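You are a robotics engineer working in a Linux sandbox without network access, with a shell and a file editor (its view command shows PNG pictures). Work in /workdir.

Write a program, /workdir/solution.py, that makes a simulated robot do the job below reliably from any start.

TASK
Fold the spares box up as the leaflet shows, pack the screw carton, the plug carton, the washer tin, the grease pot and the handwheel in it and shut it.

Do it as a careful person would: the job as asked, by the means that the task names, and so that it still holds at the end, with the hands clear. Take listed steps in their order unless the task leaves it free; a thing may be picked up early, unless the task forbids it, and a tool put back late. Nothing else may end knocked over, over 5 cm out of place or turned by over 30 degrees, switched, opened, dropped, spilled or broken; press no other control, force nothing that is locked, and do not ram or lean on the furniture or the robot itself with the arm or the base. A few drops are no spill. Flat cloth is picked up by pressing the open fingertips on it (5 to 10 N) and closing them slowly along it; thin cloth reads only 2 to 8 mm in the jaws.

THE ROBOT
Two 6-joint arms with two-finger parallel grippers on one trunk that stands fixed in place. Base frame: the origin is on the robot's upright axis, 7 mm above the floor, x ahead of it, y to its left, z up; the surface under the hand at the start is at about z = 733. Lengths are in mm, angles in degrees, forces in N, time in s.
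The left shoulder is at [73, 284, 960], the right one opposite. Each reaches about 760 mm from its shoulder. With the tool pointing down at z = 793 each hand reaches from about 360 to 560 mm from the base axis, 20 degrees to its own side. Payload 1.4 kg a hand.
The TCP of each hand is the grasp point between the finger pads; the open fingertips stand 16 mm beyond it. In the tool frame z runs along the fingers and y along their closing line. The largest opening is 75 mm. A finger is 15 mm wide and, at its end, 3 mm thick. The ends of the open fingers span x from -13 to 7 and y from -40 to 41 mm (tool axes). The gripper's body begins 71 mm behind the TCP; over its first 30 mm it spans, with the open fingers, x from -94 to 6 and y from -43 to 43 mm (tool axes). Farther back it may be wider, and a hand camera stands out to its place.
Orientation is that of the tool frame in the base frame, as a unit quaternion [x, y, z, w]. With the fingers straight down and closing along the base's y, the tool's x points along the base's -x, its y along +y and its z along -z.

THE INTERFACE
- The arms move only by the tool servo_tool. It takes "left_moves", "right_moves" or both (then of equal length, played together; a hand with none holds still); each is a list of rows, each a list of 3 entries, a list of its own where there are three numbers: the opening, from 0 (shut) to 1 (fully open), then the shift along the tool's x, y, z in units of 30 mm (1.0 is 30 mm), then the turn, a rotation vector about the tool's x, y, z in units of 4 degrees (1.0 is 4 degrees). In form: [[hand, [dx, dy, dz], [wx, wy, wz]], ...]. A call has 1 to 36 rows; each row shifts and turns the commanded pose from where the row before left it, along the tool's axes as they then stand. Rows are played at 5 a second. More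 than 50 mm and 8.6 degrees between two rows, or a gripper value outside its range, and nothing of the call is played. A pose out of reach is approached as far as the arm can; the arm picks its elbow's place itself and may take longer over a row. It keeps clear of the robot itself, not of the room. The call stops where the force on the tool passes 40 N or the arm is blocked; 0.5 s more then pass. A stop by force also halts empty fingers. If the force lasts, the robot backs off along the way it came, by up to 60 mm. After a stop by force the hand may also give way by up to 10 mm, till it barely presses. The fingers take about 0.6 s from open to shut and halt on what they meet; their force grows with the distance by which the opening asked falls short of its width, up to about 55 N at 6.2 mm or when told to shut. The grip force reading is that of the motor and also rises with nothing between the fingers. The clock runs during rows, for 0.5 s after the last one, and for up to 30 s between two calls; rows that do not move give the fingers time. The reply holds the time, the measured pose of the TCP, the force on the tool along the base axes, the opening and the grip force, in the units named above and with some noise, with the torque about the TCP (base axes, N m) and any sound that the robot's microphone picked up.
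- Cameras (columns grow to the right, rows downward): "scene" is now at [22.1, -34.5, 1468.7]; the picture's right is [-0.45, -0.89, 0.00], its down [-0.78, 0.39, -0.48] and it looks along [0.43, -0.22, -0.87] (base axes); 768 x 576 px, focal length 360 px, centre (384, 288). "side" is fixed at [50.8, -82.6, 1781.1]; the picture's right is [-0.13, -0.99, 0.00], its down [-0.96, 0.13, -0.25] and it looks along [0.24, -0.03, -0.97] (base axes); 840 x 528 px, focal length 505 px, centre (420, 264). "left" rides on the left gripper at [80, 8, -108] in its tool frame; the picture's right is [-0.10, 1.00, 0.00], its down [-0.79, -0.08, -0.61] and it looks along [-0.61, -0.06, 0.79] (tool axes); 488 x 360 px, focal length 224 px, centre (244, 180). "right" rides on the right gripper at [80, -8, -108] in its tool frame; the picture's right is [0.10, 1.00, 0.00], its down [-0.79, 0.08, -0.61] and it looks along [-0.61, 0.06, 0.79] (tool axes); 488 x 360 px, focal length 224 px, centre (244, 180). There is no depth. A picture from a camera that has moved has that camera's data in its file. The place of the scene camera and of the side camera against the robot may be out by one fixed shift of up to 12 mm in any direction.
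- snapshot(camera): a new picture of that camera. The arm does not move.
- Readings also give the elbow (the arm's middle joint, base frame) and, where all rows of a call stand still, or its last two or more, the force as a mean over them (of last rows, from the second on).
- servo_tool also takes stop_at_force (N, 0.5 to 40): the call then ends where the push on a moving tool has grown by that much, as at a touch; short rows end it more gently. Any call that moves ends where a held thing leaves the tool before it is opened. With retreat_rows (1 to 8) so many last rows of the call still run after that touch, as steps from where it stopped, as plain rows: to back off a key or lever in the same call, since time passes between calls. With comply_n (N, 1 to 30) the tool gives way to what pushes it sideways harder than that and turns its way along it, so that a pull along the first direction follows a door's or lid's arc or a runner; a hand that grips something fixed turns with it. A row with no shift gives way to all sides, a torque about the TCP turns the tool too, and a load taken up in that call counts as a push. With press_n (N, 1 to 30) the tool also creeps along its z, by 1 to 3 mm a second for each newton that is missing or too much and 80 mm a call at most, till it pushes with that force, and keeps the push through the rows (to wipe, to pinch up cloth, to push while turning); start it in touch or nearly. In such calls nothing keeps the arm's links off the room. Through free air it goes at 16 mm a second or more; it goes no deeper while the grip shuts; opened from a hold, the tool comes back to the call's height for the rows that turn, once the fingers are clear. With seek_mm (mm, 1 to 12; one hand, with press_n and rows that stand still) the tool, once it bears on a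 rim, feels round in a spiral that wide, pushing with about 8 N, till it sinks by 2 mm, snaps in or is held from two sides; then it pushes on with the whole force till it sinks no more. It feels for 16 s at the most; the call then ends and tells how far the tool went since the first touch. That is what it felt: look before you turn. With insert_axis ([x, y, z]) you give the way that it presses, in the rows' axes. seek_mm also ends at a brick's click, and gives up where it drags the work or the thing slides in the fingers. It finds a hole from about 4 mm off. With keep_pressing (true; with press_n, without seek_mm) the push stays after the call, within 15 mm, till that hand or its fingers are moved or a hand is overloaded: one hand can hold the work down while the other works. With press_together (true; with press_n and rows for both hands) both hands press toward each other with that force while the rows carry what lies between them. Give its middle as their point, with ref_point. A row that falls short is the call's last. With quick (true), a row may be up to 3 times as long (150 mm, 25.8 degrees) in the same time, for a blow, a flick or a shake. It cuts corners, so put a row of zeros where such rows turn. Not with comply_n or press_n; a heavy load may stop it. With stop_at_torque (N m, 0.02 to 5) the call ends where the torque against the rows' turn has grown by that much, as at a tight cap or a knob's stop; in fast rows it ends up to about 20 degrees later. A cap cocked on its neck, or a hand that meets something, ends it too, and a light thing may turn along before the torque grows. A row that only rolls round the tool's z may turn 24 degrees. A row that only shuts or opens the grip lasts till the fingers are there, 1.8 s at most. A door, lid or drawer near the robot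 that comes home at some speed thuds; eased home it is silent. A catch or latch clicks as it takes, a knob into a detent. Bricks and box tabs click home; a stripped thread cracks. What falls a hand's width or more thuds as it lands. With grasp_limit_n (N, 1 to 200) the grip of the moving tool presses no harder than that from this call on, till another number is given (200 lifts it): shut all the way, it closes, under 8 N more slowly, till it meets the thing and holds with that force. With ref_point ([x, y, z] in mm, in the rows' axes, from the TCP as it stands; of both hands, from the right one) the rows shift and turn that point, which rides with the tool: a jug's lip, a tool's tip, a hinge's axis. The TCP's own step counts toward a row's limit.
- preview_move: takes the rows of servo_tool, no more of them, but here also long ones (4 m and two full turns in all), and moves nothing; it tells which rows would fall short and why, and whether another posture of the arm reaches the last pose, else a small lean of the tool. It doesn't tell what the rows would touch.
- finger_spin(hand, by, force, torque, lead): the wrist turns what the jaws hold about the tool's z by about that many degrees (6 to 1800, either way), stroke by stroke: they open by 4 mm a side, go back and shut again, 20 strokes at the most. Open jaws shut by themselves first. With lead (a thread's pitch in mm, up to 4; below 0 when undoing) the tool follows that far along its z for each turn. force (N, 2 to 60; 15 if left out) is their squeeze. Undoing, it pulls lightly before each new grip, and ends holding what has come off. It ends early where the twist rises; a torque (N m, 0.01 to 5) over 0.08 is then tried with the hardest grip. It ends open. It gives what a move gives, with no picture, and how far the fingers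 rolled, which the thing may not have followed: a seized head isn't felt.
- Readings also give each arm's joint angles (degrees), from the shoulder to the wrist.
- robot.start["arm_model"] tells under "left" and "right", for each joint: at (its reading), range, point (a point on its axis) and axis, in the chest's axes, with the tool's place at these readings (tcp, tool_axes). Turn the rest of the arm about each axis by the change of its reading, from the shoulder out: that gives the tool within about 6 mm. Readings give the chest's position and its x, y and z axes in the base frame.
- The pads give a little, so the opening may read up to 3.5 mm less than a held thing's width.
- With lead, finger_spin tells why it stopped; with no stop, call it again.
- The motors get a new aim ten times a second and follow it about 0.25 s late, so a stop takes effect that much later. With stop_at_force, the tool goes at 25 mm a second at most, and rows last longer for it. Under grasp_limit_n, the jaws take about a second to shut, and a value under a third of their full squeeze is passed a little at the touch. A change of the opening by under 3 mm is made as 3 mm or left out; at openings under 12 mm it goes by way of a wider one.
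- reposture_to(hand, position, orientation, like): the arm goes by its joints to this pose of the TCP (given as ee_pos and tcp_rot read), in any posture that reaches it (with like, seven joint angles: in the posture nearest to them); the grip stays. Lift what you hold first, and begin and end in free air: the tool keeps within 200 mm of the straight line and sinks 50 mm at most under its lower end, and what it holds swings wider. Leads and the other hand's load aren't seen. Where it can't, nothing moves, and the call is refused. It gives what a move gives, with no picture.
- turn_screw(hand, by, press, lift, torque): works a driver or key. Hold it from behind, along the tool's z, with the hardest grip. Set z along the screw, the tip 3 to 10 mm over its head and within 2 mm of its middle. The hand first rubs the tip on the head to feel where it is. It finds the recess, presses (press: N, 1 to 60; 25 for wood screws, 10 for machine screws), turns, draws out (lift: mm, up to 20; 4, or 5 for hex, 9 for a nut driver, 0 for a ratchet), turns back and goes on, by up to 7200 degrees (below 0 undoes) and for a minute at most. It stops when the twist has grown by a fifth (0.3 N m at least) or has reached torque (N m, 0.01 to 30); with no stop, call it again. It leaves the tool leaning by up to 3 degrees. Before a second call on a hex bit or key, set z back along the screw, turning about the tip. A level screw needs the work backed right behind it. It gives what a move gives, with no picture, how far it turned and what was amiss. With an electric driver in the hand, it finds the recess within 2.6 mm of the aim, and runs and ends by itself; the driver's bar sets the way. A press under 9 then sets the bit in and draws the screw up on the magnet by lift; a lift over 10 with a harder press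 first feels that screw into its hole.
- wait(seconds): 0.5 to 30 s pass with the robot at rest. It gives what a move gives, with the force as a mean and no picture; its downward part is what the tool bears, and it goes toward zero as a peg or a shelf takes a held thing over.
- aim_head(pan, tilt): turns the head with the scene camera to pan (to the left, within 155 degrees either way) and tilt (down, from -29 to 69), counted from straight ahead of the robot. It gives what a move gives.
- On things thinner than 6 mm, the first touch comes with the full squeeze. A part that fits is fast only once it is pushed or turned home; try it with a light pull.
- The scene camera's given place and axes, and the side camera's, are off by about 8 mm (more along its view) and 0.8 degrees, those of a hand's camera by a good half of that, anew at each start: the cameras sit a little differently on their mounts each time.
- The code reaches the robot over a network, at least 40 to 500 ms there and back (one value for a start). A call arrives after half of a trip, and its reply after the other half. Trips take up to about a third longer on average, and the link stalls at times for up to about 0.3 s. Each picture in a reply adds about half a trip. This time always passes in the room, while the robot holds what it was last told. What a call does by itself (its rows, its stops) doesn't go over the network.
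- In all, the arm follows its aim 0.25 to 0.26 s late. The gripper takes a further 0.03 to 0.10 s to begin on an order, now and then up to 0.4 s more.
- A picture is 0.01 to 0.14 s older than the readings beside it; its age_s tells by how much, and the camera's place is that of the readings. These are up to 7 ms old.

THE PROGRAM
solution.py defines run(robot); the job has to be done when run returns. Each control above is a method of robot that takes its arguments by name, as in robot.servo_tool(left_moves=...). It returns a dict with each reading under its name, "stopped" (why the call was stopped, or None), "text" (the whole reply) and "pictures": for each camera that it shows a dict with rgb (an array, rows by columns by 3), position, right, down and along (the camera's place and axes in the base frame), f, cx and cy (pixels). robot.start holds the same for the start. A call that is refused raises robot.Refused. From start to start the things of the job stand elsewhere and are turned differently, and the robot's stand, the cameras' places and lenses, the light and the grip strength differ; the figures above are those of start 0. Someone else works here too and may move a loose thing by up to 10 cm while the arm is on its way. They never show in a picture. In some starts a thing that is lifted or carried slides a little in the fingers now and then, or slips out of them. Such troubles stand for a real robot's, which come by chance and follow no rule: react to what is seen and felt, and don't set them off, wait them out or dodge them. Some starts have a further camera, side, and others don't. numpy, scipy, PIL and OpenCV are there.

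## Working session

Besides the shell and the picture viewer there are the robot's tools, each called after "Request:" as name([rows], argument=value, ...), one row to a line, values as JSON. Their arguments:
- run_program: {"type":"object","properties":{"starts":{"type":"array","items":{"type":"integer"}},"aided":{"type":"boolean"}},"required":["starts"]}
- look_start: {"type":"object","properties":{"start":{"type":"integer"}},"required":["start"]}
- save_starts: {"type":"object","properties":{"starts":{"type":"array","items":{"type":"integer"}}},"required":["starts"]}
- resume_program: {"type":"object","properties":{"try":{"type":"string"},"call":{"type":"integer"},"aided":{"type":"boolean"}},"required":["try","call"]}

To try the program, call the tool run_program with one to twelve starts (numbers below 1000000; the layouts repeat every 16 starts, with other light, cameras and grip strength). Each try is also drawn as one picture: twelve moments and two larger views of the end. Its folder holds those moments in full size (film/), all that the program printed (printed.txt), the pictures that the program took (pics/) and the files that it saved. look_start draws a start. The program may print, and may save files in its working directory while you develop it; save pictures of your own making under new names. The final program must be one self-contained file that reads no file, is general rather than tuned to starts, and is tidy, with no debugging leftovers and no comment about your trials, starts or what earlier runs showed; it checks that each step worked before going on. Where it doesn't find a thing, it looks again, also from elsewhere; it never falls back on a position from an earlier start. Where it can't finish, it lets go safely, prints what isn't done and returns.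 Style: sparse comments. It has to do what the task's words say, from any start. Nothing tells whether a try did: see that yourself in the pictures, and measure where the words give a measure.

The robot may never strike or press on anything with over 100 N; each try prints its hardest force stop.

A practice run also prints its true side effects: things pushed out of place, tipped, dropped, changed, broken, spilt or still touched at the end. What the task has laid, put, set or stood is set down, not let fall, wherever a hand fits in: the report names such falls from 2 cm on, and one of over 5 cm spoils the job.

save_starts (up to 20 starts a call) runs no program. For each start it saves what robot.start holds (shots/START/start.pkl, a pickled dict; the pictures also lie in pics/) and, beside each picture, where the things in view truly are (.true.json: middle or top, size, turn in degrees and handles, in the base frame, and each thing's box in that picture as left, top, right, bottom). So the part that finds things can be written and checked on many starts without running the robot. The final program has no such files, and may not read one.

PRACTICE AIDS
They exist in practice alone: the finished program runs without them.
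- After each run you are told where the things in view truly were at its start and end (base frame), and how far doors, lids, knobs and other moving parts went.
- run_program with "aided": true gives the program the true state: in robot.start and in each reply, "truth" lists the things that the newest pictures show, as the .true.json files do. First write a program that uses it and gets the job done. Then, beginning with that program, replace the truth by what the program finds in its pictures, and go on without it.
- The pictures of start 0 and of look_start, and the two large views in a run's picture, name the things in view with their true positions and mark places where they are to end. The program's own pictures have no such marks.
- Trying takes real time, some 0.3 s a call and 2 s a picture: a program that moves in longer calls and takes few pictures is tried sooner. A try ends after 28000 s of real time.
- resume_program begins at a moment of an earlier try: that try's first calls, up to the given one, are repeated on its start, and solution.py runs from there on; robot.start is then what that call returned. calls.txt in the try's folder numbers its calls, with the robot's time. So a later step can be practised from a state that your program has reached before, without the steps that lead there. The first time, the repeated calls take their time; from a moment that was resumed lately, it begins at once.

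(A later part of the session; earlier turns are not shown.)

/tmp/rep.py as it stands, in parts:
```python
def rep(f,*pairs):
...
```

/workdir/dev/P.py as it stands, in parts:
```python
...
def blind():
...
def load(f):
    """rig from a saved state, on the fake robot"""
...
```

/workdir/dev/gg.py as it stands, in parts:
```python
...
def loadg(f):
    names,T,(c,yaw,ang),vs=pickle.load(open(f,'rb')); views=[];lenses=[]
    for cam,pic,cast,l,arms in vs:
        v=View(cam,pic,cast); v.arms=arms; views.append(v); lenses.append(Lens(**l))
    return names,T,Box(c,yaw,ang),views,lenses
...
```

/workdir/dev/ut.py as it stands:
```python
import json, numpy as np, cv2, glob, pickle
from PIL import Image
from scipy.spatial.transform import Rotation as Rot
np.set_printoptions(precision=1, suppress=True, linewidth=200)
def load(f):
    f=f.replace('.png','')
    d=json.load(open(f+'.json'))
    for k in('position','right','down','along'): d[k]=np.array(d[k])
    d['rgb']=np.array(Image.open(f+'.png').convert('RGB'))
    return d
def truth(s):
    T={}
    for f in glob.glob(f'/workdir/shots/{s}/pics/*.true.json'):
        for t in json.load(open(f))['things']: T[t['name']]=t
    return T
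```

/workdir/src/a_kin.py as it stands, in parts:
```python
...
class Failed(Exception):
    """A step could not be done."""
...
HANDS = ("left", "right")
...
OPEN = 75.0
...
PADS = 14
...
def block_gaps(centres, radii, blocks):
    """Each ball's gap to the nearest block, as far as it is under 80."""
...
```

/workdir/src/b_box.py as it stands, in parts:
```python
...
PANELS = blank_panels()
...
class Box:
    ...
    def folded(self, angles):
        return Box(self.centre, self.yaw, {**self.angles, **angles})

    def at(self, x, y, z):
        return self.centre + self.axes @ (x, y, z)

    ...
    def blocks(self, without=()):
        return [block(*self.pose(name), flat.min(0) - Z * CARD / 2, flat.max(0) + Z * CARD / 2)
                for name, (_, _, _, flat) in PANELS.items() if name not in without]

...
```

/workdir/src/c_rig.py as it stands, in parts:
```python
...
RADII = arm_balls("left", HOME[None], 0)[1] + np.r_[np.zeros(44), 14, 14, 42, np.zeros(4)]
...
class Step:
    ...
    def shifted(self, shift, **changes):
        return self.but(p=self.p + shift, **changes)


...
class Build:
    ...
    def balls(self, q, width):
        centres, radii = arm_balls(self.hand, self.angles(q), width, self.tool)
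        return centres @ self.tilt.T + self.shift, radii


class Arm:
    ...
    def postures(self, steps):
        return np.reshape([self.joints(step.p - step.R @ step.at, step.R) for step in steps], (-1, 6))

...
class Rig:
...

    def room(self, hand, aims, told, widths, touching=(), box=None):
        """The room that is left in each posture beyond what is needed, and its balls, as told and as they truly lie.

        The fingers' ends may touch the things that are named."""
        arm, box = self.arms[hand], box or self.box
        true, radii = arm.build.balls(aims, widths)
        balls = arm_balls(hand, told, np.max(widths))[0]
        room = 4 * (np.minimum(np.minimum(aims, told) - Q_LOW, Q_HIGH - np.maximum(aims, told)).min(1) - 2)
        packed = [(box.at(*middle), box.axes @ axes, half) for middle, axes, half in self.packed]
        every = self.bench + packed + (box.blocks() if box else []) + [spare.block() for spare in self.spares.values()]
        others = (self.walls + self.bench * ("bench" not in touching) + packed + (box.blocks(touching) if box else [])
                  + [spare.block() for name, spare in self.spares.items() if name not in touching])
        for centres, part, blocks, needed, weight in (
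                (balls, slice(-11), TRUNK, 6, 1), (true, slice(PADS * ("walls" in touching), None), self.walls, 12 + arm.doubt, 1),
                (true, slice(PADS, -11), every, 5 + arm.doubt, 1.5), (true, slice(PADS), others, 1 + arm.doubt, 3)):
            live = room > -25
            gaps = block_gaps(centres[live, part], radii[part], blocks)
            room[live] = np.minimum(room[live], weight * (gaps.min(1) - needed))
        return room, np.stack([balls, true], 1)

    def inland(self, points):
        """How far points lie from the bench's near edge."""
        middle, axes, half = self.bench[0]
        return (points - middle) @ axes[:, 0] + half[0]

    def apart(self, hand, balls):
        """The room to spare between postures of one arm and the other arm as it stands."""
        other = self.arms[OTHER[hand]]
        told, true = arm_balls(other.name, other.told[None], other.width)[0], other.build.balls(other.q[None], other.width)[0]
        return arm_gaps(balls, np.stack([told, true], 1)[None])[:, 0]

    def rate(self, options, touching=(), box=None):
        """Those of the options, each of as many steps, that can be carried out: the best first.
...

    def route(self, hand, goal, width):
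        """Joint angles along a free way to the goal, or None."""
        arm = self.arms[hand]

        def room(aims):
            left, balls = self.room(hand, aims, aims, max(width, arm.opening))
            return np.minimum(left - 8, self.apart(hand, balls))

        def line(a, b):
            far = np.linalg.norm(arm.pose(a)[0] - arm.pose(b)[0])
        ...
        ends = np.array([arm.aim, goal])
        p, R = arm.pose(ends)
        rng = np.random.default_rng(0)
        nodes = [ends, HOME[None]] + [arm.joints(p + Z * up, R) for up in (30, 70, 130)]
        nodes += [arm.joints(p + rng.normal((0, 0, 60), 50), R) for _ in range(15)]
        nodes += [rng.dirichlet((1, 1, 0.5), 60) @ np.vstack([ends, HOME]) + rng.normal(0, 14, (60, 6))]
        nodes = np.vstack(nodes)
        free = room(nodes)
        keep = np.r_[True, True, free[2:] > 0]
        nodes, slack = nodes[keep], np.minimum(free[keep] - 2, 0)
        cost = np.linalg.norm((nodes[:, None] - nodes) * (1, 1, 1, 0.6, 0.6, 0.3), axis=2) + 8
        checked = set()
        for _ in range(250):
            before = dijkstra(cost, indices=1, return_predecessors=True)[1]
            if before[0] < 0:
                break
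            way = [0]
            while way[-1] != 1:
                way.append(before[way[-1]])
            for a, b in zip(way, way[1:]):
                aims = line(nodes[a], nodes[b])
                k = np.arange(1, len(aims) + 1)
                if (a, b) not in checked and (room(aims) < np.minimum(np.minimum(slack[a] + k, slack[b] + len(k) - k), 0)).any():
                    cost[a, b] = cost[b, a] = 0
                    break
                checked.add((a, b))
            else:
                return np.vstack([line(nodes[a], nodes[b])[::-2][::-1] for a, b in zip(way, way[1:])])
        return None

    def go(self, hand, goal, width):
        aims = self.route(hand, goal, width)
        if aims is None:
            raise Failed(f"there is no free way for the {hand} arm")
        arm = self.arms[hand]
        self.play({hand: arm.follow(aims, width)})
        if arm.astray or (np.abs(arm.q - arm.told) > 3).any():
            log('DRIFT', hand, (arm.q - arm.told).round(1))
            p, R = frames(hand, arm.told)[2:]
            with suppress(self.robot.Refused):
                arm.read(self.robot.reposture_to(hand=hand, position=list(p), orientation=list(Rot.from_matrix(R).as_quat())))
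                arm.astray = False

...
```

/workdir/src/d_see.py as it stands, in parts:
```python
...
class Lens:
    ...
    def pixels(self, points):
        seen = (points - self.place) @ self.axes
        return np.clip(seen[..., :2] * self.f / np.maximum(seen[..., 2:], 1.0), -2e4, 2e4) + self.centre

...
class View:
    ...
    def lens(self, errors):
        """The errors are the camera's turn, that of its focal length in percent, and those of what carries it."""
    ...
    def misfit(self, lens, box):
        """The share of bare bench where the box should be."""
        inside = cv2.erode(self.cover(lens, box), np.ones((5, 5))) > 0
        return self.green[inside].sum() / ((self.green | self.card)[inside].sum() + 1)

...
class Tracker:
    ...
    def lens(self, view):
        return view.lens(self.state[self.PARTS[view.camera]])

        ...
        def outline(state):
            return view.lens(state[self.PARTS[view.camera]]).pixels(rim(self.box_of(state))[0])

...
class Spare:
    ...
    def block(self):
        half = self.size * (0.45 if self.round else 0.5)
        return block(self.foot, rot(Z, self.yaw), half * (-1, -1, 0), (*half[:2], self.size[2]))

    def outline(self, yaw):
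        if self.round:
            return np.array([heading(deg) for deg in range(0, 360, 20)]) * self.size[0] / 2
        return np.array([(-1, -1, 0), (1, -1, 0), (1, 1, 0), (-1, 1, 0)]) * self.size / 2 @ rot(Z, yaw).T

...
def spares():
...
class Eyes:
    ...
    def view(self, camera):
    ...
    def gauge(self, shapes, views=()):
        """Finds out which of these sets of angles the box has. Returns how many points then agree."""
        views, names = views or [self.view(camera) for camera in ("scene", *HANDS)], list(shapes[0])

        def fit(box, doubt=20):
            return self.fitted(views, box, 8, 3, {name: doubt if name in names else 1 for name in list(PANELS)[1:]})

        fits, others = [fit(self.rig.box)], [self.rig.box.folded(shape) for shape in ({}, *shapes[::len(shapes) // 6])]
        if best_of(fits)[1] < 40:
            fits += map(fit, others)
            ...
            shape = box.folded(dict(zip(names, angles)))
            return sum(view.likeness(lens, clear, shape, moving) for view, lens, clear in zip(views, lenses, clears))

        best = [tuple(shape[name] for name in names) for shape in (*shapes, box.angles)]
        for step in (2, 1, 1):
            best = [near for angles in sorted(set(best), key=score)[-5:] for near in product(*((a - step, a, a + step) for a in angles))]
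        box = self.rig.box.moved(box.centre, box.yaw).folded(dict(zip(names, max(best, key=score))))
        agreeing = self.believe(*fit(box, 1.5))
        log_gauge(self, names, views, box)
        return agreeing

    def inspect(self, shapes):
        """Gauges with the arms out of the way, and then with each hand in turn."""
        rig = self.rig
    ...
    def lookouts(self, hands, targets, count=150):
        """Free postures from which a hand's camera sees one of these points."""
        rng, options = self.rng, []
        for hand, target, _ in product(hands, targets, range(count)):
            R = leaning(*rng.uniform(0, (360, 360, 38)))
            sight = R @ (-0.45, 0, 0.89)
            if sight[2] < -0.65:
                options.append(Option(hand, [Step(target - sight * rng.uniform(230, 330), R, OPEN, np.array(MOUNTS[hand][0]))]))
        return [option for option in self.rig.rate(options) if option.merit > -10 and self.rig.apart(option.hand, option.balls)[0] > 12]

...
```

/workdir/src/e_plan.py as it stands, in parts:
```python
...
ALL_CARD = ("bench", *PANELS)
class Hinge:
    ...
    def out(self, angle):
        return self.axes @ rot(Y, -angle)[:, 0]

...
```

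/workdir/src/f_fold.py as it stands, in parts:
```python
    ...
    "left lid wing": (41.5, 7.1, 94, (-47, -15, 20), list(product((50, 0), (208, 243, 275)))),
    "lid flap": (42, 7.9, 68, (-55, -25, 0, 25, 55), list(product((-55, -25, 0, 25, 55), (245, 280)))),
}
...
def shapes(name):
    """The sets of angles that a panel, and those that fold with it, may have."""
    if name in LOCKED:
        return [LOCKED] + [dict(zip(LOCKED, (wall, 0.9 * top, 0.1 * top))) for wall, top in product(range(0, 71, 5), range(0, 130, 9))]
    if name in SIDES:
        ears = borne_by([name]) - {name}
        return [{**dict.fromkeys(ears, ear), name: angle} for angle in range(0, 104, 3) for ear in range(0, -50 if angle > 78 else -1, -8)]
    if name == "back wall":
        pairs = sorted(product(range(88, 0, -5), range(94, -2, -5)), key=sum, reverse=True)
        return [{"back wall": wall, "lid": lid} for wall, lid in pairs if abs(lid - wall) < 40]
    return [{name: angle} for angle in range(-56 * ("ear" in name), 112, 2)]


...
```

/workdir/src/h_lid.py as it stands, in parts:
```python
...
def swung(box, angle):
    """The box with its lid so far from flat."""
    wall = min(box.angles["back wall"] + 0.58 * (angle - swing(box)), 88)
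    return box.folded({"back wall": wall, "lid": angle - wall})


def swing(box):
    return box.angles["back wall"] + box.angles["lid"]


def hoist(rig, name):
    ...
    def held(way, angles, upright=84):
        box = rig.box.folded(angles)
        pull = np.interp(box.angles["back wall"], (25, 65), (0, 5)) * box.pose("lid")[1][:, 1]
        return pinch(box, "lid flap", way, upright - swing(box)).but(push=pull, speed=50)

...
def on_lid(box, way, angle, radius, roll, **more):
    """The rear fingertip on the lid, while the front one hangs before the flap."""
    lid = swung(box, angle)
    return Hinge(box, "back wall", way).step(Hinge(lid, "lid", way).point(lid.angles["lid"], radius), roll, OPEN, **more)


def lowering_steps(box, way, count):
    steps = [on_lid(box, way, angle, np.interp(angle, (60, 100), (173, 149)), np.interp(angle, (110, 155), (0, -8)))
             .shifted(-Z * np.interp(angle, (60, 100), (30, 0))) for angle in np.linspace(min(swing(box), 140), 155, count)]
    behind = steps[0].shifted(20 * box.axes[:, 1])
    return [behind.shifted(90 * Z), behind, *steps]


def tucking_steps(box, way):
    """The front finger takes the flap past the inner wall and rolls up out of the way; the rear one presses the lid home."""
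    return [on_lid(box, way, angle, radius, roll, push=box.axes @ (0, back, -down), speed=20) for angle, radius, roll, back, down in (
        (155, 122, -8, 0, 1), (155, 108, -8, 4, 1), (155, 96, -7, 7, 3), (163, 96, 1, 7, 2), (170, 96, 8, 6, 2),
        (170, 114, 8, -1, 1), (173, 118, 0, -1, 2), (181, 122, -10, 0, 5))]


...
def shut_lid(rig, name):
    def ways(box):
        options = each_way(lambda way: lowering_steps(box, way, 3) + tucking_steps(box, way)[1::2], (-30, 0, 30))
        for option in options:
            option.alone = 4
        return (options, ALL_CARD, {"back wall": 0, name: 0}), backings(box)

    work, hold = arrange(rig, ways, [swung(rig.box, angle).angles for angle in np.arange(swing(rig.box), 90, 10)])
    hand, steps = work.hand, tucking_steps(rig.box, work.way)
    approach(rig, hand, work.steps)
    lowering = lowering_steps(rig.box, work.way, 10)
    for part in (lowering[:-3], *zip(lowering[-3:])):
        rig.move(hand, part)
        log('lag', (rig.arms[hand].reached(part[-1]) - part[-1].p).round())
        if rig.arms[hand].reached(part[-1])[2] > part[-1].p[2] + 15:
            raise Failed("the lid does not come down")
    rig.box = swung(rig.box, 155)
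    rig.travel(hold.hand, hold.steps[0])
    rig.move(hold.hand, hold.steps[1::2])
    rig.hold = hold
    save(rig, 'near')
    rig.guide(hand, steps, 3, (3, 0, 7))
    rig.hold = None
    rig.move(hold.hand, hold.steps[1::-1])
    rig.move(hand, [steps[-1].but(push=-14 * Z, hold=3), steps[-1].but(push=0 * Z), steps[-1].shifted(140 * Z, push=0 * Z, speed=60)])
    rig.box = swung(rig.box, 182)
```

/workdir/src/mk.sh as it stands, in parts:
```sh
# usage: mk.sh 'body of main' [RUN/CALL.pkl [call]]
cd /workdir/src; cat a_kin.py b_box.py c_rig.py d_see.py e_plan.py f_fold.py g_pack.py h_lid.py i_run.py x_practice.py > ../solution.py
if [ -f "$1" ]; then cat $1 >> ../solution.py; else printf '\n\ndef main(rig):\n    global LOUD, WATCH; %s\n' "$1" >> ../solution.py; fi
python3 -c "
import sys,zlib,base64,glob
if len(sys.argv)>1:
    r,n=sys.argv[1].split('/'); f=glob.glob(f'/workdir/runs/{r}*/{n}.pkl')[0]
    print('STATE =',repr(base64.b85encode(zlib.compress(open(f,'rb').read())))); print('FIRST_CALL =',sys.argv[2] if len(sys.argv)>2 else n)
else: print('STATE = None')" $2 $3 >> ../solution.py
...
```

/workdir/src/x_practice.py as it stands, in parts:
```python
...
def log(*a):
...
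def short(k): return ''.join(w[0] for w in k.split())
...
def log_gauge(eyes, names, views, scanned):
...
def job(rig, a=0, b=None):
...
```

```bash
cd /workdir/runs/112_start9; ls pics | grep png | sort -n | tail -42 | tr '\n' ' '; cat ../../dev/mont.py; cat ../../dev/gg.py ../../dev/gl.py ../../dev/P.py
```

```text
1087_right.png 1091_scene.png 1093_left.png 1111_scene.png 1114_left.png 1118_right.png 1122_scene.png 1124_right.png 1129_scene.png 1132_scene.png 1134_right.png 1138_scene.png 1140_left.png 1158_scene.png 1161_left.png 1165_right.png 1168_scene.png 1171_left.png 1175_right.png 1179_scene.png 1181_right.png 1209_scene.png 1212_left.png 1216_right.png 1221_scene.png 1223_right.png 1229_scene.png 1232_left.png 1236_right.png 1239_scene.png 1242_left.png 1247_right.png 1251_scene.png 1253_right.png 1256_scene.png 1259_right.png 1262_scene.png 1265_right.png 1269_scene.png 1271_right.png 1275_scene.png 1279_right.png import sys, numpy as np
from PIL import Image, ImageDraw
# usage: mont.py out cols scale [rot] files...
out=sys.argv[1]; cols=int(sys.argv[2]); sc=float(sys.argv[3]); fs=sys.argv[4:]
rot=False; crop=None
if fs[0]=='rot': rot=True; fs=fs[1:]
if fs[0].startswith('crop'): crop=tuple(map(int,fs[0][4:].split(','))); fs=fs[1:]
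ims=[]
for f in fs:
    im=Image.open(f).convert('RGB')
    if crop: im=im.crop(crop)
    if rot: im=im.rotate(180)
    im=im.resize((int(im.width*sc),int(im.height*sc)),Image.LANCZOS)
    ImageDraw.Draw(im).text((3,3),f.split('/')[-1],fill=(255,255,0))
    ims.append(im)
w=max(i.width for i in ims);h=max(i.height for i in ims)
M=Image.new('RGB',(w*cols,h*((len(ims)+cols-1)//cols)))
for k,i in enumerate(ims): M.paste(i,(w*(k%cols),h*(k//cols)))
M.save(out)
import P,glob,sys
from P import *
def loadg(f):
    names,T,(c,yaw,ang),vs=pickle.load(open(f,'rb')); views=[];lenses=[]
    for cam,pic,cast,l,arms in vs:
        v=View(cam,pic,cast); v.arms=arms; views.append(v); lenses.append(Lens(**l))
    return names,T,Box(c,yaw,ang),views,lenses
def scan(f):
    names,T,box,views,lenses=loadg(f); names=list(shapes(names[-1])[0]); moving=borne_by(names); clears=[v.past_arms(l) for v,l in zip(views,lenses)]
    @cache
    def score(a):
        s=box.folded(dict(zip(names,a))); return sum(v.likeness(l,c,s,moving) for v,l,c in zip(views,lenses,clears))
    best=[tuple(s[n] for n in names) for s in shapes(names[-1])]
    for step in (2,1,1): best=[near for a in sorted(set(best),key=score)[-5:] for near in product(*((x-step,x,x+step) for x in a))]
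    return names,[T.get(n,np.nan) for n in names],max(best,key=score)
def show(fs,out='/workdir/v/a.png',size=330):
    rows=[]
    for f in fs:
        names,T,box,views,lenses=loadg(f); ims=[]; tb=box.folded({n:T[n] for n in PANELS if n in T})
        for v,l in zip(views,lenses):
            px=np.vstack([l.pixels(tb.outline(n)) for n in borne_by(names)]); c=(px.max(0)+px.min(0))/2; k=size/(min(np.ptp(px,axis=0).max(),480)+30)
            M=np.array([[k,0,size/2-k*c[0]],[0,k,size/2-k*c[1]]]); im=cv2.warpAffine(np.uint8(np.clip(v.picture['rgb']*1.5,0,255)),M,(size,size),flags=cv2.INTER_CUBIC)
            for b,col in ((box,(255,0,0)),(tb,(0,255,255))):
                for n in borne_by(names):
                    for p in l.pixels(b.outline(n))*k+M[:,2]: cv2.circle(im,tuple(map(int,p)),2,col,-1)
            ims.append(im)
        rows.append(np.hstack(ims+[0*ims[0]]*(3-len(ims))))
    cv2.imwrite(out,np.vstack(rows)[...,::-1])
if __name__=='__main__':
    for pat in sys.argv[1:]:
        for f in sorted(glob.glob(f'/workdir/runs/{pat}*/g*.pkl'),key=lambda f:(f.split('/')[-2],int(f.split('/g')[-1][:-4]))):
            n,t,b=scan(f); e=np.abs(np.subtract(t,b)).max()
            print(*((f.split('start')[1][:-4],short(n[-1]),np.round(t),b,';') if e>3.5 else (f'{e:.0f}',)),end=' ')
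import P,json,time,glob
from P import *
from PIL import Image
P.LOUD=True; P.log_gauge=lambda *a:0
def pic(f):
    f=glob.glob('/workdir/runs/'+f)[0]
    c=json.load(open(f.replace('.png','.json'))); c['rgb']=np.array(Image.open(f).convert('RGB')); return {k:np.array(v) if isinstance(v,list) else v for k,v in c.items()}
if __name__=='__main__':
  for f,prior in (('104*/pics/1146_scene.png',182),('104*/pics/1146_scene.png',155),('104*/pics/1146_scene.png',40),('103*/pics/1145_scene.png',182),('103*/pics/1145_scene.png',155),('101*/pics/1091_scene.png',182),('101*/pics/1042_scene.png',182)):
    rig=P.load('101_start12/1024'); rig.box=swung(rig.box,prior); t=time.time()
    n=rig.eyes.gauge(shapes('lid'),[View('scene',pic(f),rig.eyes.casts['scene'])])
    print(f,prior,n,rig.box.centre,round(rig.box.yaw),[round(rig.box.angles[k]) for k in ('back wall','lid')],round(time.time()-t))
import sys,pickle,time,os
sys.dont_write_bytecode=True
for _f in ('a_kin','b_box','c_rig','d_see','e_plan','f_fold','g_pack','h_lid','i_run','x_practice'): exec(compile(open(f'/workdir/src/{_f}.py').read(),f'/workdir/src/{_f}.py','exec'))
from ut import truth
class Fake:
    class Refused(Exception): pass
    def __init__(s,n):
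        s.start=pickle.load(open(f'/workdir/shots/{n}/start.pkl','rb')); s.r={k:v for k,v in s.start.items() if k!='arm_model'}; s.r['text']=''; s.rows=0
    def put(s,h,q): p,R=frames(h,q)[2:]; s.r[h+'_ee_pos']=p;s.r[h+'_tcp_rot']=Rot.from_matrix(R).as_quat()
    def servo_tool(s,**k):
        s.rows+=len(k.get('left_moves') or k['right_moves'])+3
        for h in HANDS: s.put(h,s.rig.arms[h].aim)
        return s.r
    def __getattr__(s,n): return lambda **k:s.r
def scene(n):
    """rig for a layout, in the true frame"""
    R=Fake(n); R.rig=rig=Rig(Spy(R)); T=truth(n); b=T['spares box']; z=b['foot_top_z'][0]; rig.box=Box([*b['centre'][:2],z],b['yaw'])
    v=View('scene',R.start['pictures']['scene']); rig.bench,rig.walls=find_room(v,v.lens(np.zeros(7)),z)
    m,A,h=rig.walls[2]; B=rig.bench[0][1]
    u=(np.array(T['leaflet']['centre'])@B)[1] if 'leaflet' in T else (rig.bench[0][0]@B)[1]-rig.bench[0][2][1]+570
    rig.walls[2]=(m+B[:,1]*(u-m@B[:,1]),A,h)
    for a in rig.arms.values(): a.doubt=0
    for k,s in spares().items():
        if k in T: s.foot,s.yaw=np.r_[T[k]['centre'][:2],z],T[k]['yaw']; rig.spares[k]=s
    rig.B=B; rig.byaw=bearing(B[:,0]); rig.wall=(rig.bench[0][0]@B)[0]+rig.bench[0][2][0]
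    return rig
def blind():
    global FLEX,LOUD,save,deliver,log_end
    FLEX=FLEX*0; LOUD=True; save=lambda rig,tag:log(tag); log_end=lambda *a:0
    Eyes.confirm=Eyes.track=Eyes.gauge=Eyes.count_spares=lambda *a,**k:0
    Eyes.inspect=lambda e,s:e.rig.park(*HANDS)
    def deliver(rig,name,goals):
        sp=rig.spares[name]
        for i in range(5):
            t=transfers(rig,name,goals)
            if t: sp.foot=sp.foot+t[0].steps[2].p-t[0].way.p; sp.yaw=rig.box.yaw+90; log(round(float(t[0].merit))); return
            d=draws(rig,name); log('draw')
            if not d: break
            sp.foot=sp.foot+d[0].steps[2].p-d[0].way.p
        log('CANNOT PACK'); sp.foot=goals[0]
def load(f):
    """rig from a saved state, on the fake robot"""
    import base64,zlib,glob
    global FIRST_CALL
    r,n=f.split('/'); f=glob.glob(f'/workdir/runs/{r}*/{n}.pkl')[0]; FIRST_CALL=int(n)
    R=Fake(0); R.rig=rig=begin(R,base64.b85encode(zlib.compress(open(f,'rb').read())))
    for h in HANDS: R.put(h,rig.arms[h].q)
    return rig
```

```bash
cd /workdir/runs/112_start9/pics; python3 /workdir/dev/mont.py /workdir/v/a.png 3 0.9 1114_left.png 1118_right.png 1140_left.png 1161_left.png 1165_right.png 1171_left.png 1175_right.png 1181_right.png 1212_left.png 1216_right.png 1223_right.png 1232_left.png
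```

```text
(no output)
```

View /workdir/v/a.png

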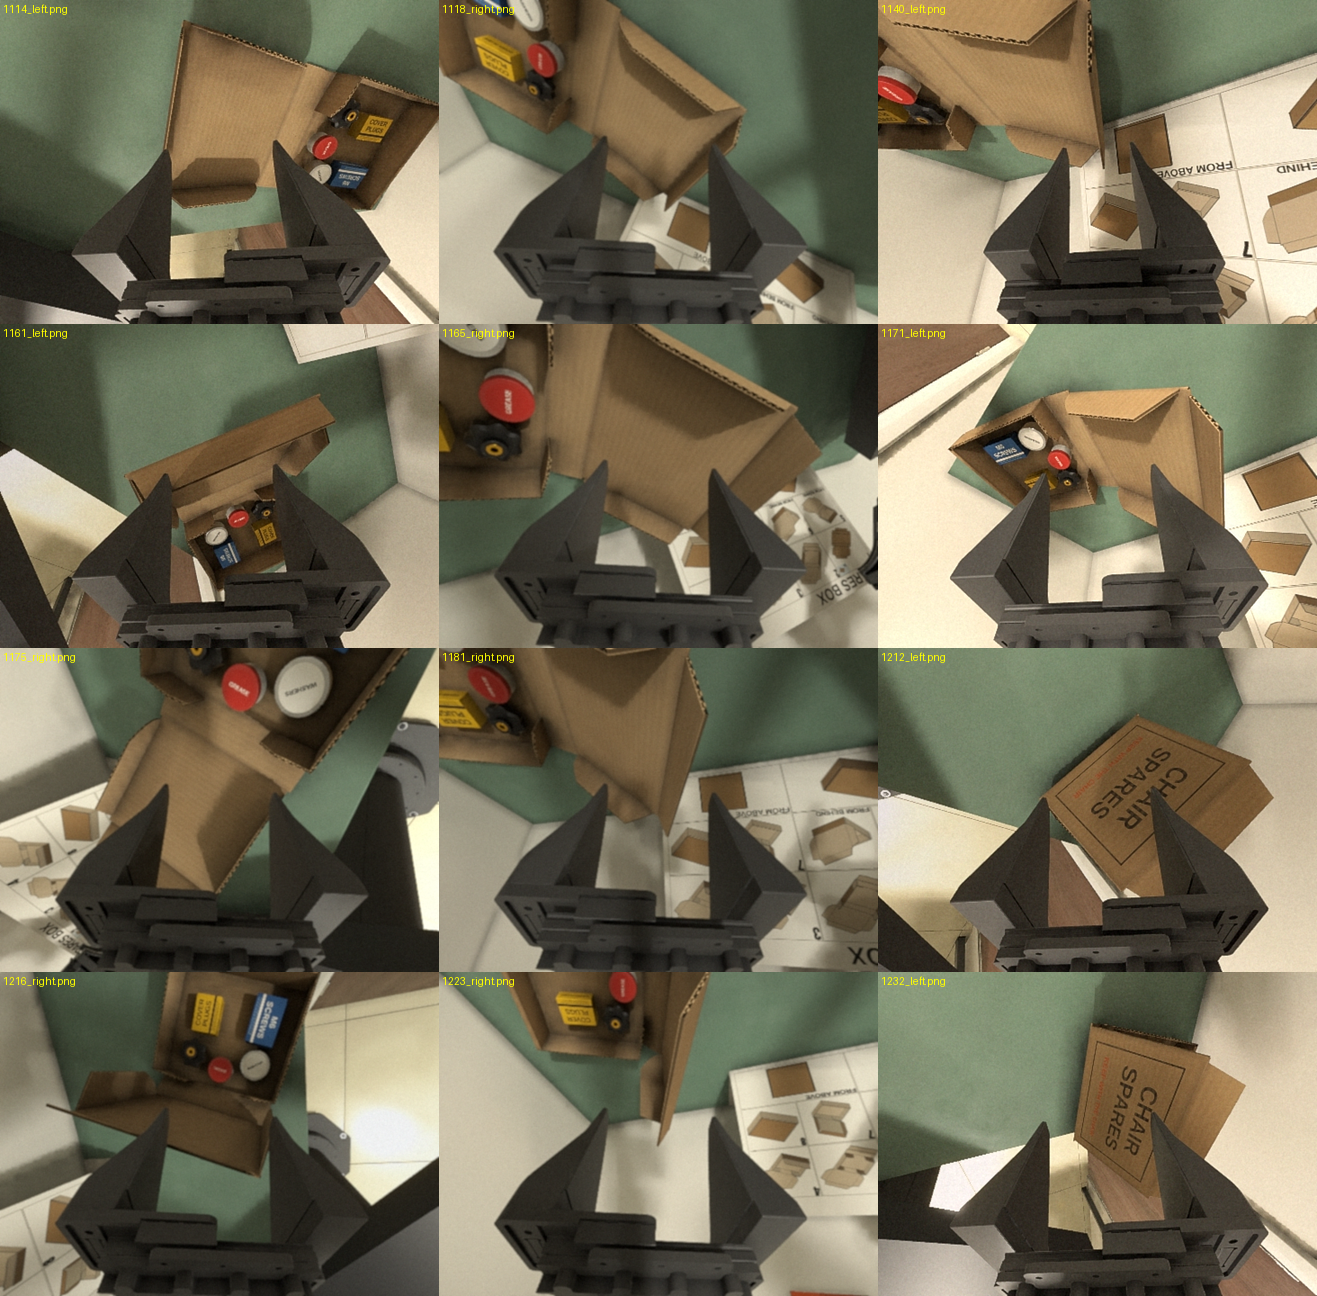

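```bash
cd /workdir/dev; cat >> gg.py <<'E'
def over(fs,out='/workdir/v/a.png',size=420):
    """the believed box drawn over each view"""
    rows=[]
    for f in fs:
        names,T,box,views,lenses=loadg(f); ims=[]
        for v,l in zip(views,lenses):
            px=np.vstack([l.pixels(box.outline(n)) for n in PANELS]); px=np.clip(px,0,l.centre*2); c=(px.max(0)+px.min(0))/2; k=size/(min(np.ptp(px,axis=0).max(),480)+80)
            M=np.array([[k,0,size/2-k*c[0]],[0,k,size/2-k*c[1]]]); im=cv2.warpAffine(np.uint8(np.clip(v.picture['rgb']*1.3,0,255)),M,(size,size),flags=cv2.INTER_CUBIC)
            for n in PANELS: cv2.polylines(im,[np.int32(l.pixels(box.outline(n))*k+M[:,2])],True,(255,0,0),1)
            cv2.putText(im,'%s %.3f'%(f.split('/')[-1],v.misfit(l,box)),(4,14),0,0.45,(0,0,255)); ims.append(im)
        rows.append(np.hstack(ims+[0*ims[0]]*(3-len(ims))))
    cv2.imwrite(out,np.vstack(rows)[...,::-1])
E
python3 - <<'E'
import gg
gg.over([f'/workdir/runs/112_start9/g{n}.pkl' for n in (1100,1108,1190)])
E
```

```text
(no output)
```

View /workdir/v/a.png

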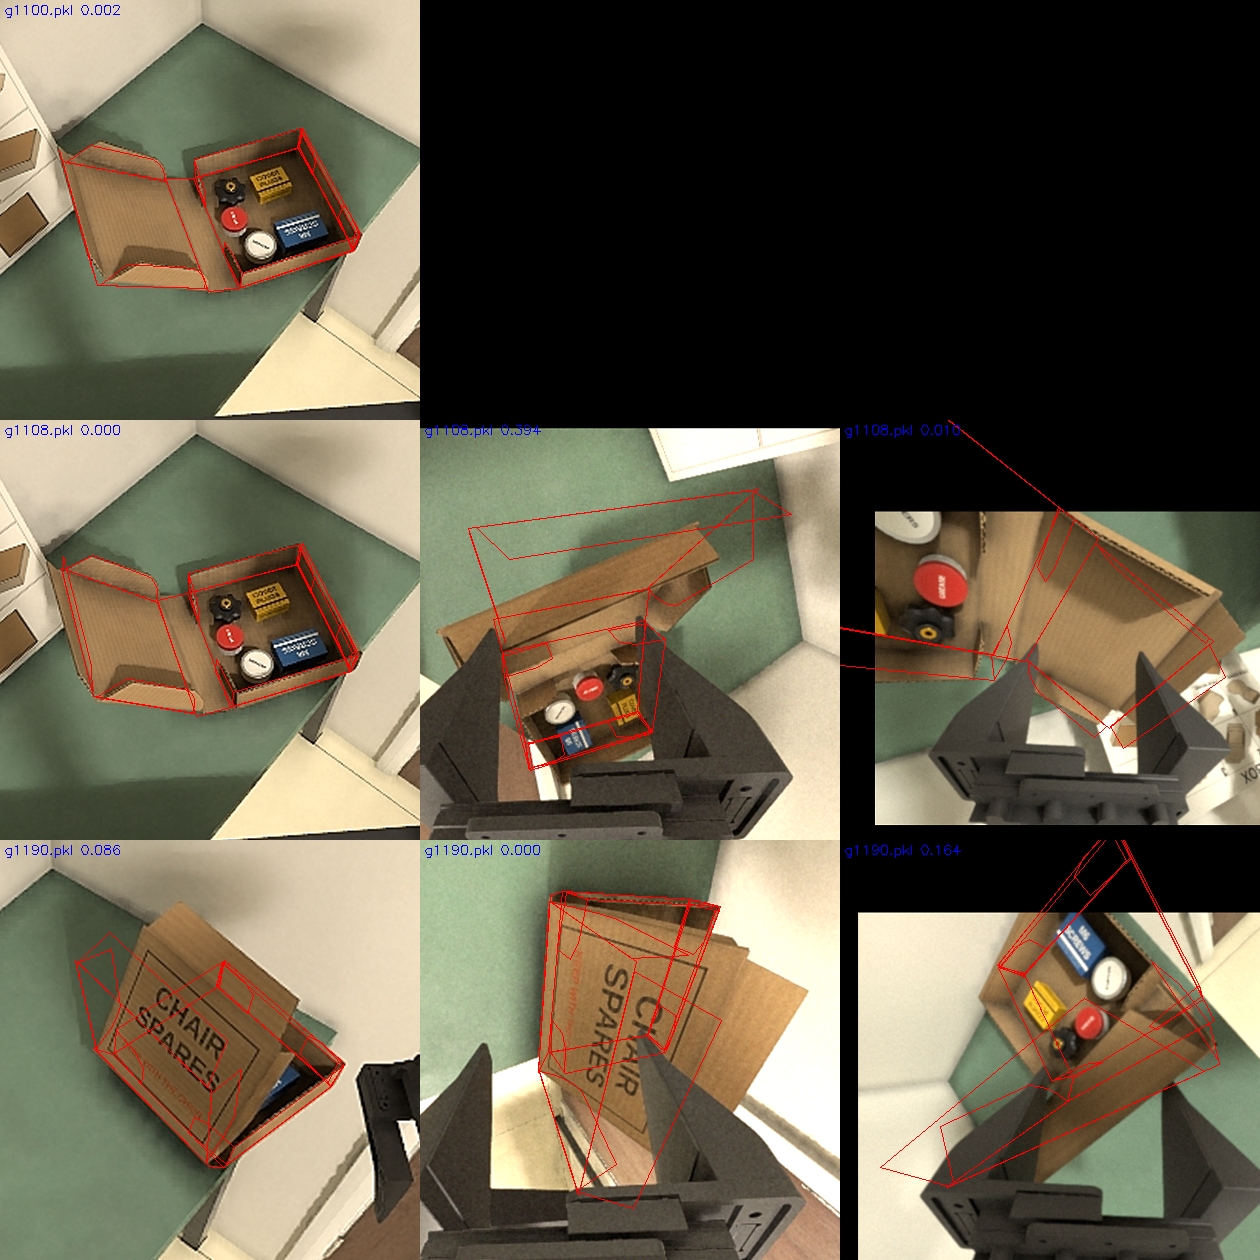

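```bash
cd /workdir/dev; python3 - <<'E'
import gg
from gg import *
for n,ang in ((1108,(19,20,35)),(1118,(19,20,35)),(1159,(37,49,28)),(1179,(53,57,28)),(1190,(53,57,28))):
    names,T,box,views,lenses=loadg(f'/workdir/runs/112_start9/g{n}.pkl')
    b=box.folded(dict(zip(('back wall','lid','lid flap'),ang)))
    for v in views[1:]:
        c,r=v.arms[HANDS.index(v.camera)]
        g=block_gaps(c,r,b.blocks()); print(n,v.camera,'min gap',g.min().round(),'ball',g.argmin(),'of',len(g),'fore',g[-11:].min().round(), 'tip',((c[0]-b.centre)@b.axes).round())
rig=P.load('112_start9/1179')
print(rig.box.centre,rig.box.yaw,rig.box.angles)
E
```

```text
1108 left min gap 31.0 ball 1 of 51 fore 80.0 tip [-22. 206. 194.]
1108 right min gap 73.0 ball 0 of 51 fore 80.0 tip [-62. 133. 159.]
1118 left min gap 30.0 ball 0 of 51 fore 80.0 tip [-74. 240. 186.]
1118 right min gap 60.0 ball 0 of 51 fore 80.0 tip [-91.  88. 114.]
1159 left min gap 1.0 ball 8 of 51 fore 80.0 tip [-34. 153. 222.]
1159 right min gap -1.0 ball 5 of 51 fore 80.0 tip [-89.  96. 224.]
1179 left min gap 80.0 ball 0 of 51 fore 80.0 tip [ 54. 144. 252.]
1179 right min gap 75.0 ball 21 of 51 fore 80.0 tip [  7. 178. 224.]
1190 left min gap 80.0 ball 0 of 51 fore 80.0 tip [ 58. 149. 226.]
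1190 right min gap 39.0 ball 1 of 51 fore 80.0 tip [-63. 156. 144.]
[ 523.  -222.9  746.4] 33.478269296376325 {'base': np.float64(0.0), 'front wall': np.float64(90.7976151127277), 'wall top': np.float64(83.367971093161), 'inner wall': np.float64(101.00963143148527), 'back wall': np.float64(60.8272033750548), 'lid': np.float64(48.191772388047696), 'lid flap': np.float64(51.307497902449796), 'left side': np.float64(87.83733179071544), 'left lid wing': np.float64(96.83207377974882), 'left front ear': np.float64(84.96450450495018), 'left back ear': np.float64(84.10345209396122), 'right side': np.float64(90.68257504023302), 'right lid wing': np.float64(92.57802709481251), 'right front ear': np.float64(89.35022585916563), 'right back ear': np.float64(85.15848452024031)}
```

```bash
cd /workdir/dev; python3 - <<'E'
import gg
from gg import *
S={'scene':[], 'hand':[]}
for f in sorted(glob.glob('/workdir/runs/105*/g*.pkl')+glob.glob('/workdir/runs/109*/g*.pkl')+glob.glob('/workdir/runs/112*/g*.pkl')):
    names,T,box,views,lenses=loadg(f)
    for v,l in zip(views,lenses): S['scene' if v.camera=='scene' else 'hand'].append((round(float(v.misfit(l,box)),3),f[14:-4].replace('_start','s'),short(names[0])))
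for k,s in S.items(): print(k,len(s),np.percentile([x[0] for x in s],(50,90,97))*1000,sorted(s)[::-1][:22])
E
```

```text
scene 393 [0.  0.  1.2] [(0.086, '112s9/g1190', 'bw'), (0.077, '112s9/g1159', 'bw'), (0.065, '105s1/g1211', 'bw'), (0.031, '105s1/g1263', 'bw'), (0.03, '105s1/g1219', 'bw'), (0.004, '112s9/g1061', 'l'), (0.003, '105s10/g284', 'rbe'), (0.003, '105s10/g265', 'rbe'), (0.002, '112s9/g1100', 'bw'), (0.002, '105s10/g241', 'rbe'), (0.002, '105s10/g185', 'lfe'), (0.002, '105s10/g161', 'lfe'), (0.001, '105s6/g1343', 'bw'), (0.001, '105s13/g279', 'lfe'), (0.001, '105s10/g876', 'lf'), (0.001, '105s10/g862', 'lf'), (0.001, '105s10/g847', 'lf'), (0.001, '105s10/g505', 'lbe'), (0.001, '105s10/g337', 'lfe'), (0.001, '105s10/g138', 'lfe'), (0.001, '105s10/g119', 'lfe'), (0.0, '112s9/g991', 'llw')]
hand 672 [ 0.   2.  16.7] [(1.0, '105s8/g131', 'rfe'), (1.0, '105s7/g1332', 'bw'), (1.0, '105s7/g1310', 'bw'), (1.0, '105s7/g1304', 'bw'), (0.857, '105s7/g1332', 'bw'), (0.394, '112s9/g1108', 'bw'), (0.164, '112s9/g1190', 'bw'), (0.117, '105s7/g1320', 'bw'), (0.084, '112s9/g1159', 'bw'), (0.055, '112s9/g1061', 'l'), (0.046, '105s1/g1219', 'bw'), (0.037, '105s10/g862', 'lf'), (0.037, '105s1/g1219', 'bw'), (0.033, '105s10/g847', 'lf'), (0.025, '112s9/g831', 'lf'), (0.023, '112s9/g816', 'lf'), (0.02, '105s6/g1343', 'bw'), (0.019, '112s9/g1159', 'bw'), (0.019, '105s6/g1015', 'lf'), (0.019, '105s6/g1001', 'lf'), (0.017, '105s11/g230', 'lbe'), (0.015, '112s9/g1061', 'l')]
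```

```bash
cd /workdir/dev; mkdir -p ../src/old/r112; cp ../src/*.py ../src/old/r112/; python3 - <<'E'
from rep import rep
rep('c_rig.py',
'''        packed = [(box.at(*middle), box.axes @ axes, half) for middle, axes, half in self.packed]
        every = self.bench + packed + (box.blocks() if box else []) + [spare.block() for spare in self.spares.values()]
        others = (self.walls + self.bench * ("bench" not in touching) + packed + (box.blocks(touching) if box else [])
                  + [spare.block() for name, spare in self.spares.items() if name not in touching])
''','''        every, others = self.things(box), self.walls + self.things(box, touching)
''',
'slice(PADS, -11), every','slice(PADS, -4), every',
'''    def room(self, hand, aims,''','''    def things(self, box, without=()):
        """The bench and what is on it, as blocks."""
        return (self.bench * ("bench" not in without) + (box.blocks(without) if box else [])
                + [(box.at(*middle), box.axes @ axes, half) for middle, axes, half in self.packed]
                + [spare.block() for name, spare in self.spares.items() if name not in without])

    def berth(self, balls):
        return block_gaps(balls[:, 1], RADII, self.things(self.box) + self.walls[2:]).min(1)

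    def room(self, hand, aims,''',
'''    def route(self, hand, goal, width):
        """Joint angles along a free way to the goal, or None."""''','''    def route(self, hand, goal, width, berth):
        """Joint angles along a free way to the goal that gives the things such a berth, or None."""''',
'return np.minimum(left - 8, self.apart(hand, balls))','return np.c_[np.minimum(left - 8, self.apart(hand, balls)), (self.berth(balls) - berth) / 3]',
'free[2:] > 0]','free[2:].min(1) > 0]',
'k = np.arange(1, len(aims) + 1)\n','k = np.arange(1, len(aims) + 1)[:, None]\n',
'''        aims = self.route(hand, goal, width)
        if aims is None:
            raise Failed(f"there is no free way for the {hand} arm")
''','''        for berth in (35, 18, -50):
            aims = self.route(hand, goal, width, berth)
            if aims is not None:
                break
            log('berth', berth)
        else:
            raise Failed(f"there is no free way for the {hand} arm")
''')
rep('d_see.py',
'''        return [option for option in self.rig.rate(options) if option.merit > -10 and self.rig.apart(option.hand, option.balls)[0] > 12]''',
'''        return [option for option in rig.rate(options)
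                if option.merit > -10 and rig.berth(option.balls) > 45 and rig.apart(option.hand, option.balls) > 12]''',
'rng, options = self.rng, []','rig, rng, options = self.rig, self.rng, []',
'''"""Finds out which of these sets of angles the box has. Returns how many points then agree."""''','''"""Finds out which of these sets of angles the box has. Returns whether all the pictures bear that out."""''',
'''        log_gauge(self, names, views, box)
        return agreeing
''','''        log_gauge(self, names, views, box)
        misfits = [view.misfit(self.tracker.lens(view), self.rig.box) for view in views]
        log(*[] if agreeing > 30 and misfits[0] < 0.025 and max(misfits) < 0.1 else ['UNSURE', agreeing, np.round(misfits, 3) * 100])
        return agreeing > 30 and misfits[0] < 0.025 and max(misfits) < 0.1 and self.rig.inland(box.centre) > 0
''')
rep('f_fold.py',
'''        return [{"back wall": wall, "lid": lid} for wall, lid in pairs if abs(lid - wall) < 40]''',
'''        return [{"back wall": wall, "lid": lid, "lid flap": flap} for wall, lid in pairs if abs(lid - wall) < 35
                for flap in ((85,) if wall + lid > 165 else (54, 42, 30))]''')
E
cat rep.py; cat dall.sh; cat dry.py
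```

```text
def rep(f,*pairs):
    s=open('/workdir/src/'+f).read()
    for a,b in zip(pairs[::2],pairs[1::2]):
        if isinstance(a,tuple):
            i=s.index(a[0]); j=s.index(a[1],i+1) if a[1] else len(s); s=s[:i]+b+s[j:]
        else:
            assert s.count(a)==1,(s.count(a),a); s=s.replace(a,b)
    open('/workdir/src/'+f,'w').write(s)
cd /workdir/dev; export OMP_NUM_THREADS=1 OPENBLAS_NUM_THREADS=1
echo "$@" | tr ' ' '\n' | xargs -P2 -I{} sh -c 'python3 dry.py {} > /tmp/dry{}.txt 2>&1'
for n in "$@"; do sed -E 's/peak[0-9]+,-?[0-9]N //g; s/\([-0-9, ]+\) //g; s/slid . 0 0 //g; s/slid . 0 /hop/g; s/75.0 //g; s/#[0-9]+ //; s/^[0-9]+s //; s/place [-0-9inf]+->[-0-9]+ />/; s/plan(-[0-9]+) (.) +[-0-9,]* /\1\2 /g; s/FAILED the hands cannot get at the box//; s/(screw|plug|washer|grease) //g; s/\[.*\]//' /tmp/dry$n.txt | tr '\n' ' ' | cut -c1-520; echo; done
import P,sys
P.blind()
for n in sys.argv[1:]:
    rig=P.scene(int(n)); print(f'\n== {n} wall {rig.wall:.0f} yaw {rig.byaw:.0f}',rig.box.centre,end='')
    try: P.job(rig,0,int(P.os.environ.get("TO",99)))
    except P.Failed as e: print('ERR',e)
    print('calls',rig.robot.n,'time',rig.robot.robot.rows/5)
```

```bash
cd /workdir/dev; python3 - <<'E'
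from rep import rep
rep('h_lid.py',
'way, upright - swing(box))','way, max(upright - swing(box), 14))',
('def lowering_steps','def tucking_steps'),'''def lowering_steps(box, way, count):
    steps = [on_lid(box, way, angle, np.interp(angle, (60, 100), (173, 149)), np.interp(angle, (110, 160), (0, -10)))
             .shifted(-Z * np.interp(angle, (60, 100), (30, 0))) for angle in np.linspace(min(swing(box), 140), 160, count)]
    behind = steps[0].shifted(20 * box.axes[:, 1])
    slanted = on_lid(box, (*way[:2], way[2] * np.interp(swing(box), (60, 90), (1, 1.8))), 90, 149, 0)
    return [behind.shifted(85 * Z, R=slanted.R), behind, *steps]


''',
'(155, 122, -8, 0, 1), (155, 108','(156, 122, -9, 0, 1), (155, 108',
'rig.box = swung(rig.box, 155)','rig.box = swung(rig.box, 160)')
E
python3 - <<'E'
import P
from P import *
P.blind()
for f in ('112_start9/1061','112_start9/1118','112_start9/1159','112_start9/1179'):
    rig=P.load(f); t=time.time()
    try: P.job(rig,12 if '1061' in f else 13)
    except Failed as e: print('ERR',e)
    print(round(time.time()-t),'s')
E
```

```text
#12 
0s bw place -110->-31 360,-60,6 slid r 0 0 plan-22 l (-40, -1, -30) -0,-10 #13 
5s bw place -111->-12 400,-100,26 slid r 0 0 plan-9 r (30, -1, -20) 0,115 lag [-1.  1. -0.] lag [-1.  1.  0.] lag [-1.  1.  0.] lag [-1.  1.  0.] near 
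END end 11 s
#13 
11s bw plan-10 r (30, -1, -20) -0,115 lag [-0.  1.  0.] lag [-1.  1.  0.] lag [-0.  1.  0.] lag [-0.  1.  0.] near 
END end 1 s
#13 
12s bw plan-10 r (30, -1, -20) -0,115 lag [-0.  1.  0.] lag [-0.  1.  0.] lag [-0.  1.  0.] lag [-0.  1.  0.] near 
END end 1 s
#13 
13s bw place -150->-14 520,-120,33 place -150->-14 520,-120,33 place -150->-14 520,-120,33 place -150->-14 520,-120,33 FAILED the hands cannot get at the box 
29s bw place -150->-14 520,-120,33 place -150->-14 520,-120,33 place -150->-14 520,-120,33 place -150->-14 520,-120,33 FAILED the hands cannot get at the box 
47s bw place -150->-15 520,-120,33 place -150->-15 520,-120,33 place -150->-15 520,-120,33 place -150->-15 520,-120,33 FAILED the hands cannot get at the box 
63s bw place -150->-15 520,-120,33 place -150->-15 520,-120,33 place -150->-15 520,-120,33 place -150->-15 520,-120,33 FAILED the hands cannot get at the box 
81s bw place -150->-15 520,-120,33 place -150->-15 520,-120,33 place -150->-15 520,-120,33 place -150->-15 520,-120,33 FAILED the hands cannot get at the box 
98s bw place -150->-16 520,-120,33 place -150->-16 520,-120,33 place -150->-16 520,-120,33 place -150->-16 520,-120,33 FAILED the hands cannot get at the box 
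114s bw place -150->-16 560,-140,13 place -150->-16 560,-140,13 place -150->-16 560,-140,13 place -150->-16 560,-140,13 FAILED the hands cannot get at the box ERR the lid could not be folded: the hands cannot get at the box
119 s
```

```bash
cd /workdir/dev; python3 - <<'E'
import P
from P import *
P.blind()
rig=P.load('112_start9/1179'); box=rig.box
for way in ((30,-1,-20),(30,-1,-30),(30,-1,-10)):
    st=lowering_steps(box,way,3)+tucking_steps(box,way)[1::2]
    q=rig.arms['right'].postures(st); print(way); print(np.c_[q,rig.room('right',q,q,OPEN,ALL_CARD,box.folded({'back wall':0,'lid':0}))[0],rig.room('right',q,q,OPEN,ALL_CARD,box.folded({'back wall':0}))[0]].round()[:4])
E
```

```text
(30, -1, -20)
[[ 10.  12.  83.  50.  75. -19.  68.  68.]
 [ 13.  26.  79.  54.  82. -19.  68.  68.]
 [ 10.  27.  77.  56.  81. -21.  68.  68.]
 [  4.  33.  75.  51.  83. -29.  46.  46.]]
(30, -1, -30)
[[  6.  -2. 108.  21.  67. -16.  68.  68.]
 [ 11.  17.  94.  39.  78. -19.  68.  68.]
 [  8.  18.  92.  40.  77. -22.  68.  68.]
 [  1.  25.  89.  36.  77. -30.  51.  51.]]
(30, -1, -10)
[[ 13.  32.  50.  80.  83. -19.  26.  26.]
 [ 14.  36.  62.  70.  86. -18.  63.  63.]
 [ 12.  38.  59.  72.  85. -21.  57.  57.]
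 [  6.  44.  56.  67.  89. -27.  41.  41.]]
```

```bash
cd /workdir/dev; python3 - <<'E'
import P
from P import *
P.blind()
for f in ('1159','1179'):
  rig=P.load('112_start9/'+f); box=rig.box; print(box.centre,box.yaw,rig.inland(box.centre))
  for way in ((30,-1,-20),):
    st=lowering_steps(box,way,3)+tucking_steps(box,way)[1::2]
    q=rig.arms['right'].postures(st); print(way); print(np.c_[q,rig.room('right',q,q,OPEN,ALL_CARD,box.folded({'back wall':0,'lid':0}))[0],rig.inland(np.array([s.p for s in st]))].round()[4:])
E
```

```text
[ 507.9 -161.5  746.6] 24.17219918867159 120.02061197068777
(30, -1, -20)
[[  9.  33.  86.  36.  93. -17.  65.  75.]
 [ 14.  32.  89.  35.  93. -12.  68.  91.]
 [ 11.  35.  89.  34.  83. -12.  68.  93.]
 [  5.  40.  86.  36.  75. -15.  56.  85.]
 [ 11.  37.  94.  26.  94. -15.  68.  81.]]
[ 523.  -222.9  746.4] 33.478269296376325 86.26077317480437
(30, -1, -20)
[[  1.  38.  79.  39.  86. -33.  10.  47.]
 [  5.  34.  86.  36.  86. -29.  48.  56.]
 [  2.  39.  82.  40.  78. -29.  31.  57.]
 [ -3.  47.  72.  47.  71. -32. -16.  53.]
 [  3.  40.  89.  28.  87. -32.  28.  51.]]
```

```bash
cd /workdir/src; sh mk.sh "LOUD=True; job(rig, 13)" 112_start9/1118
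```

```text
(no output)
```

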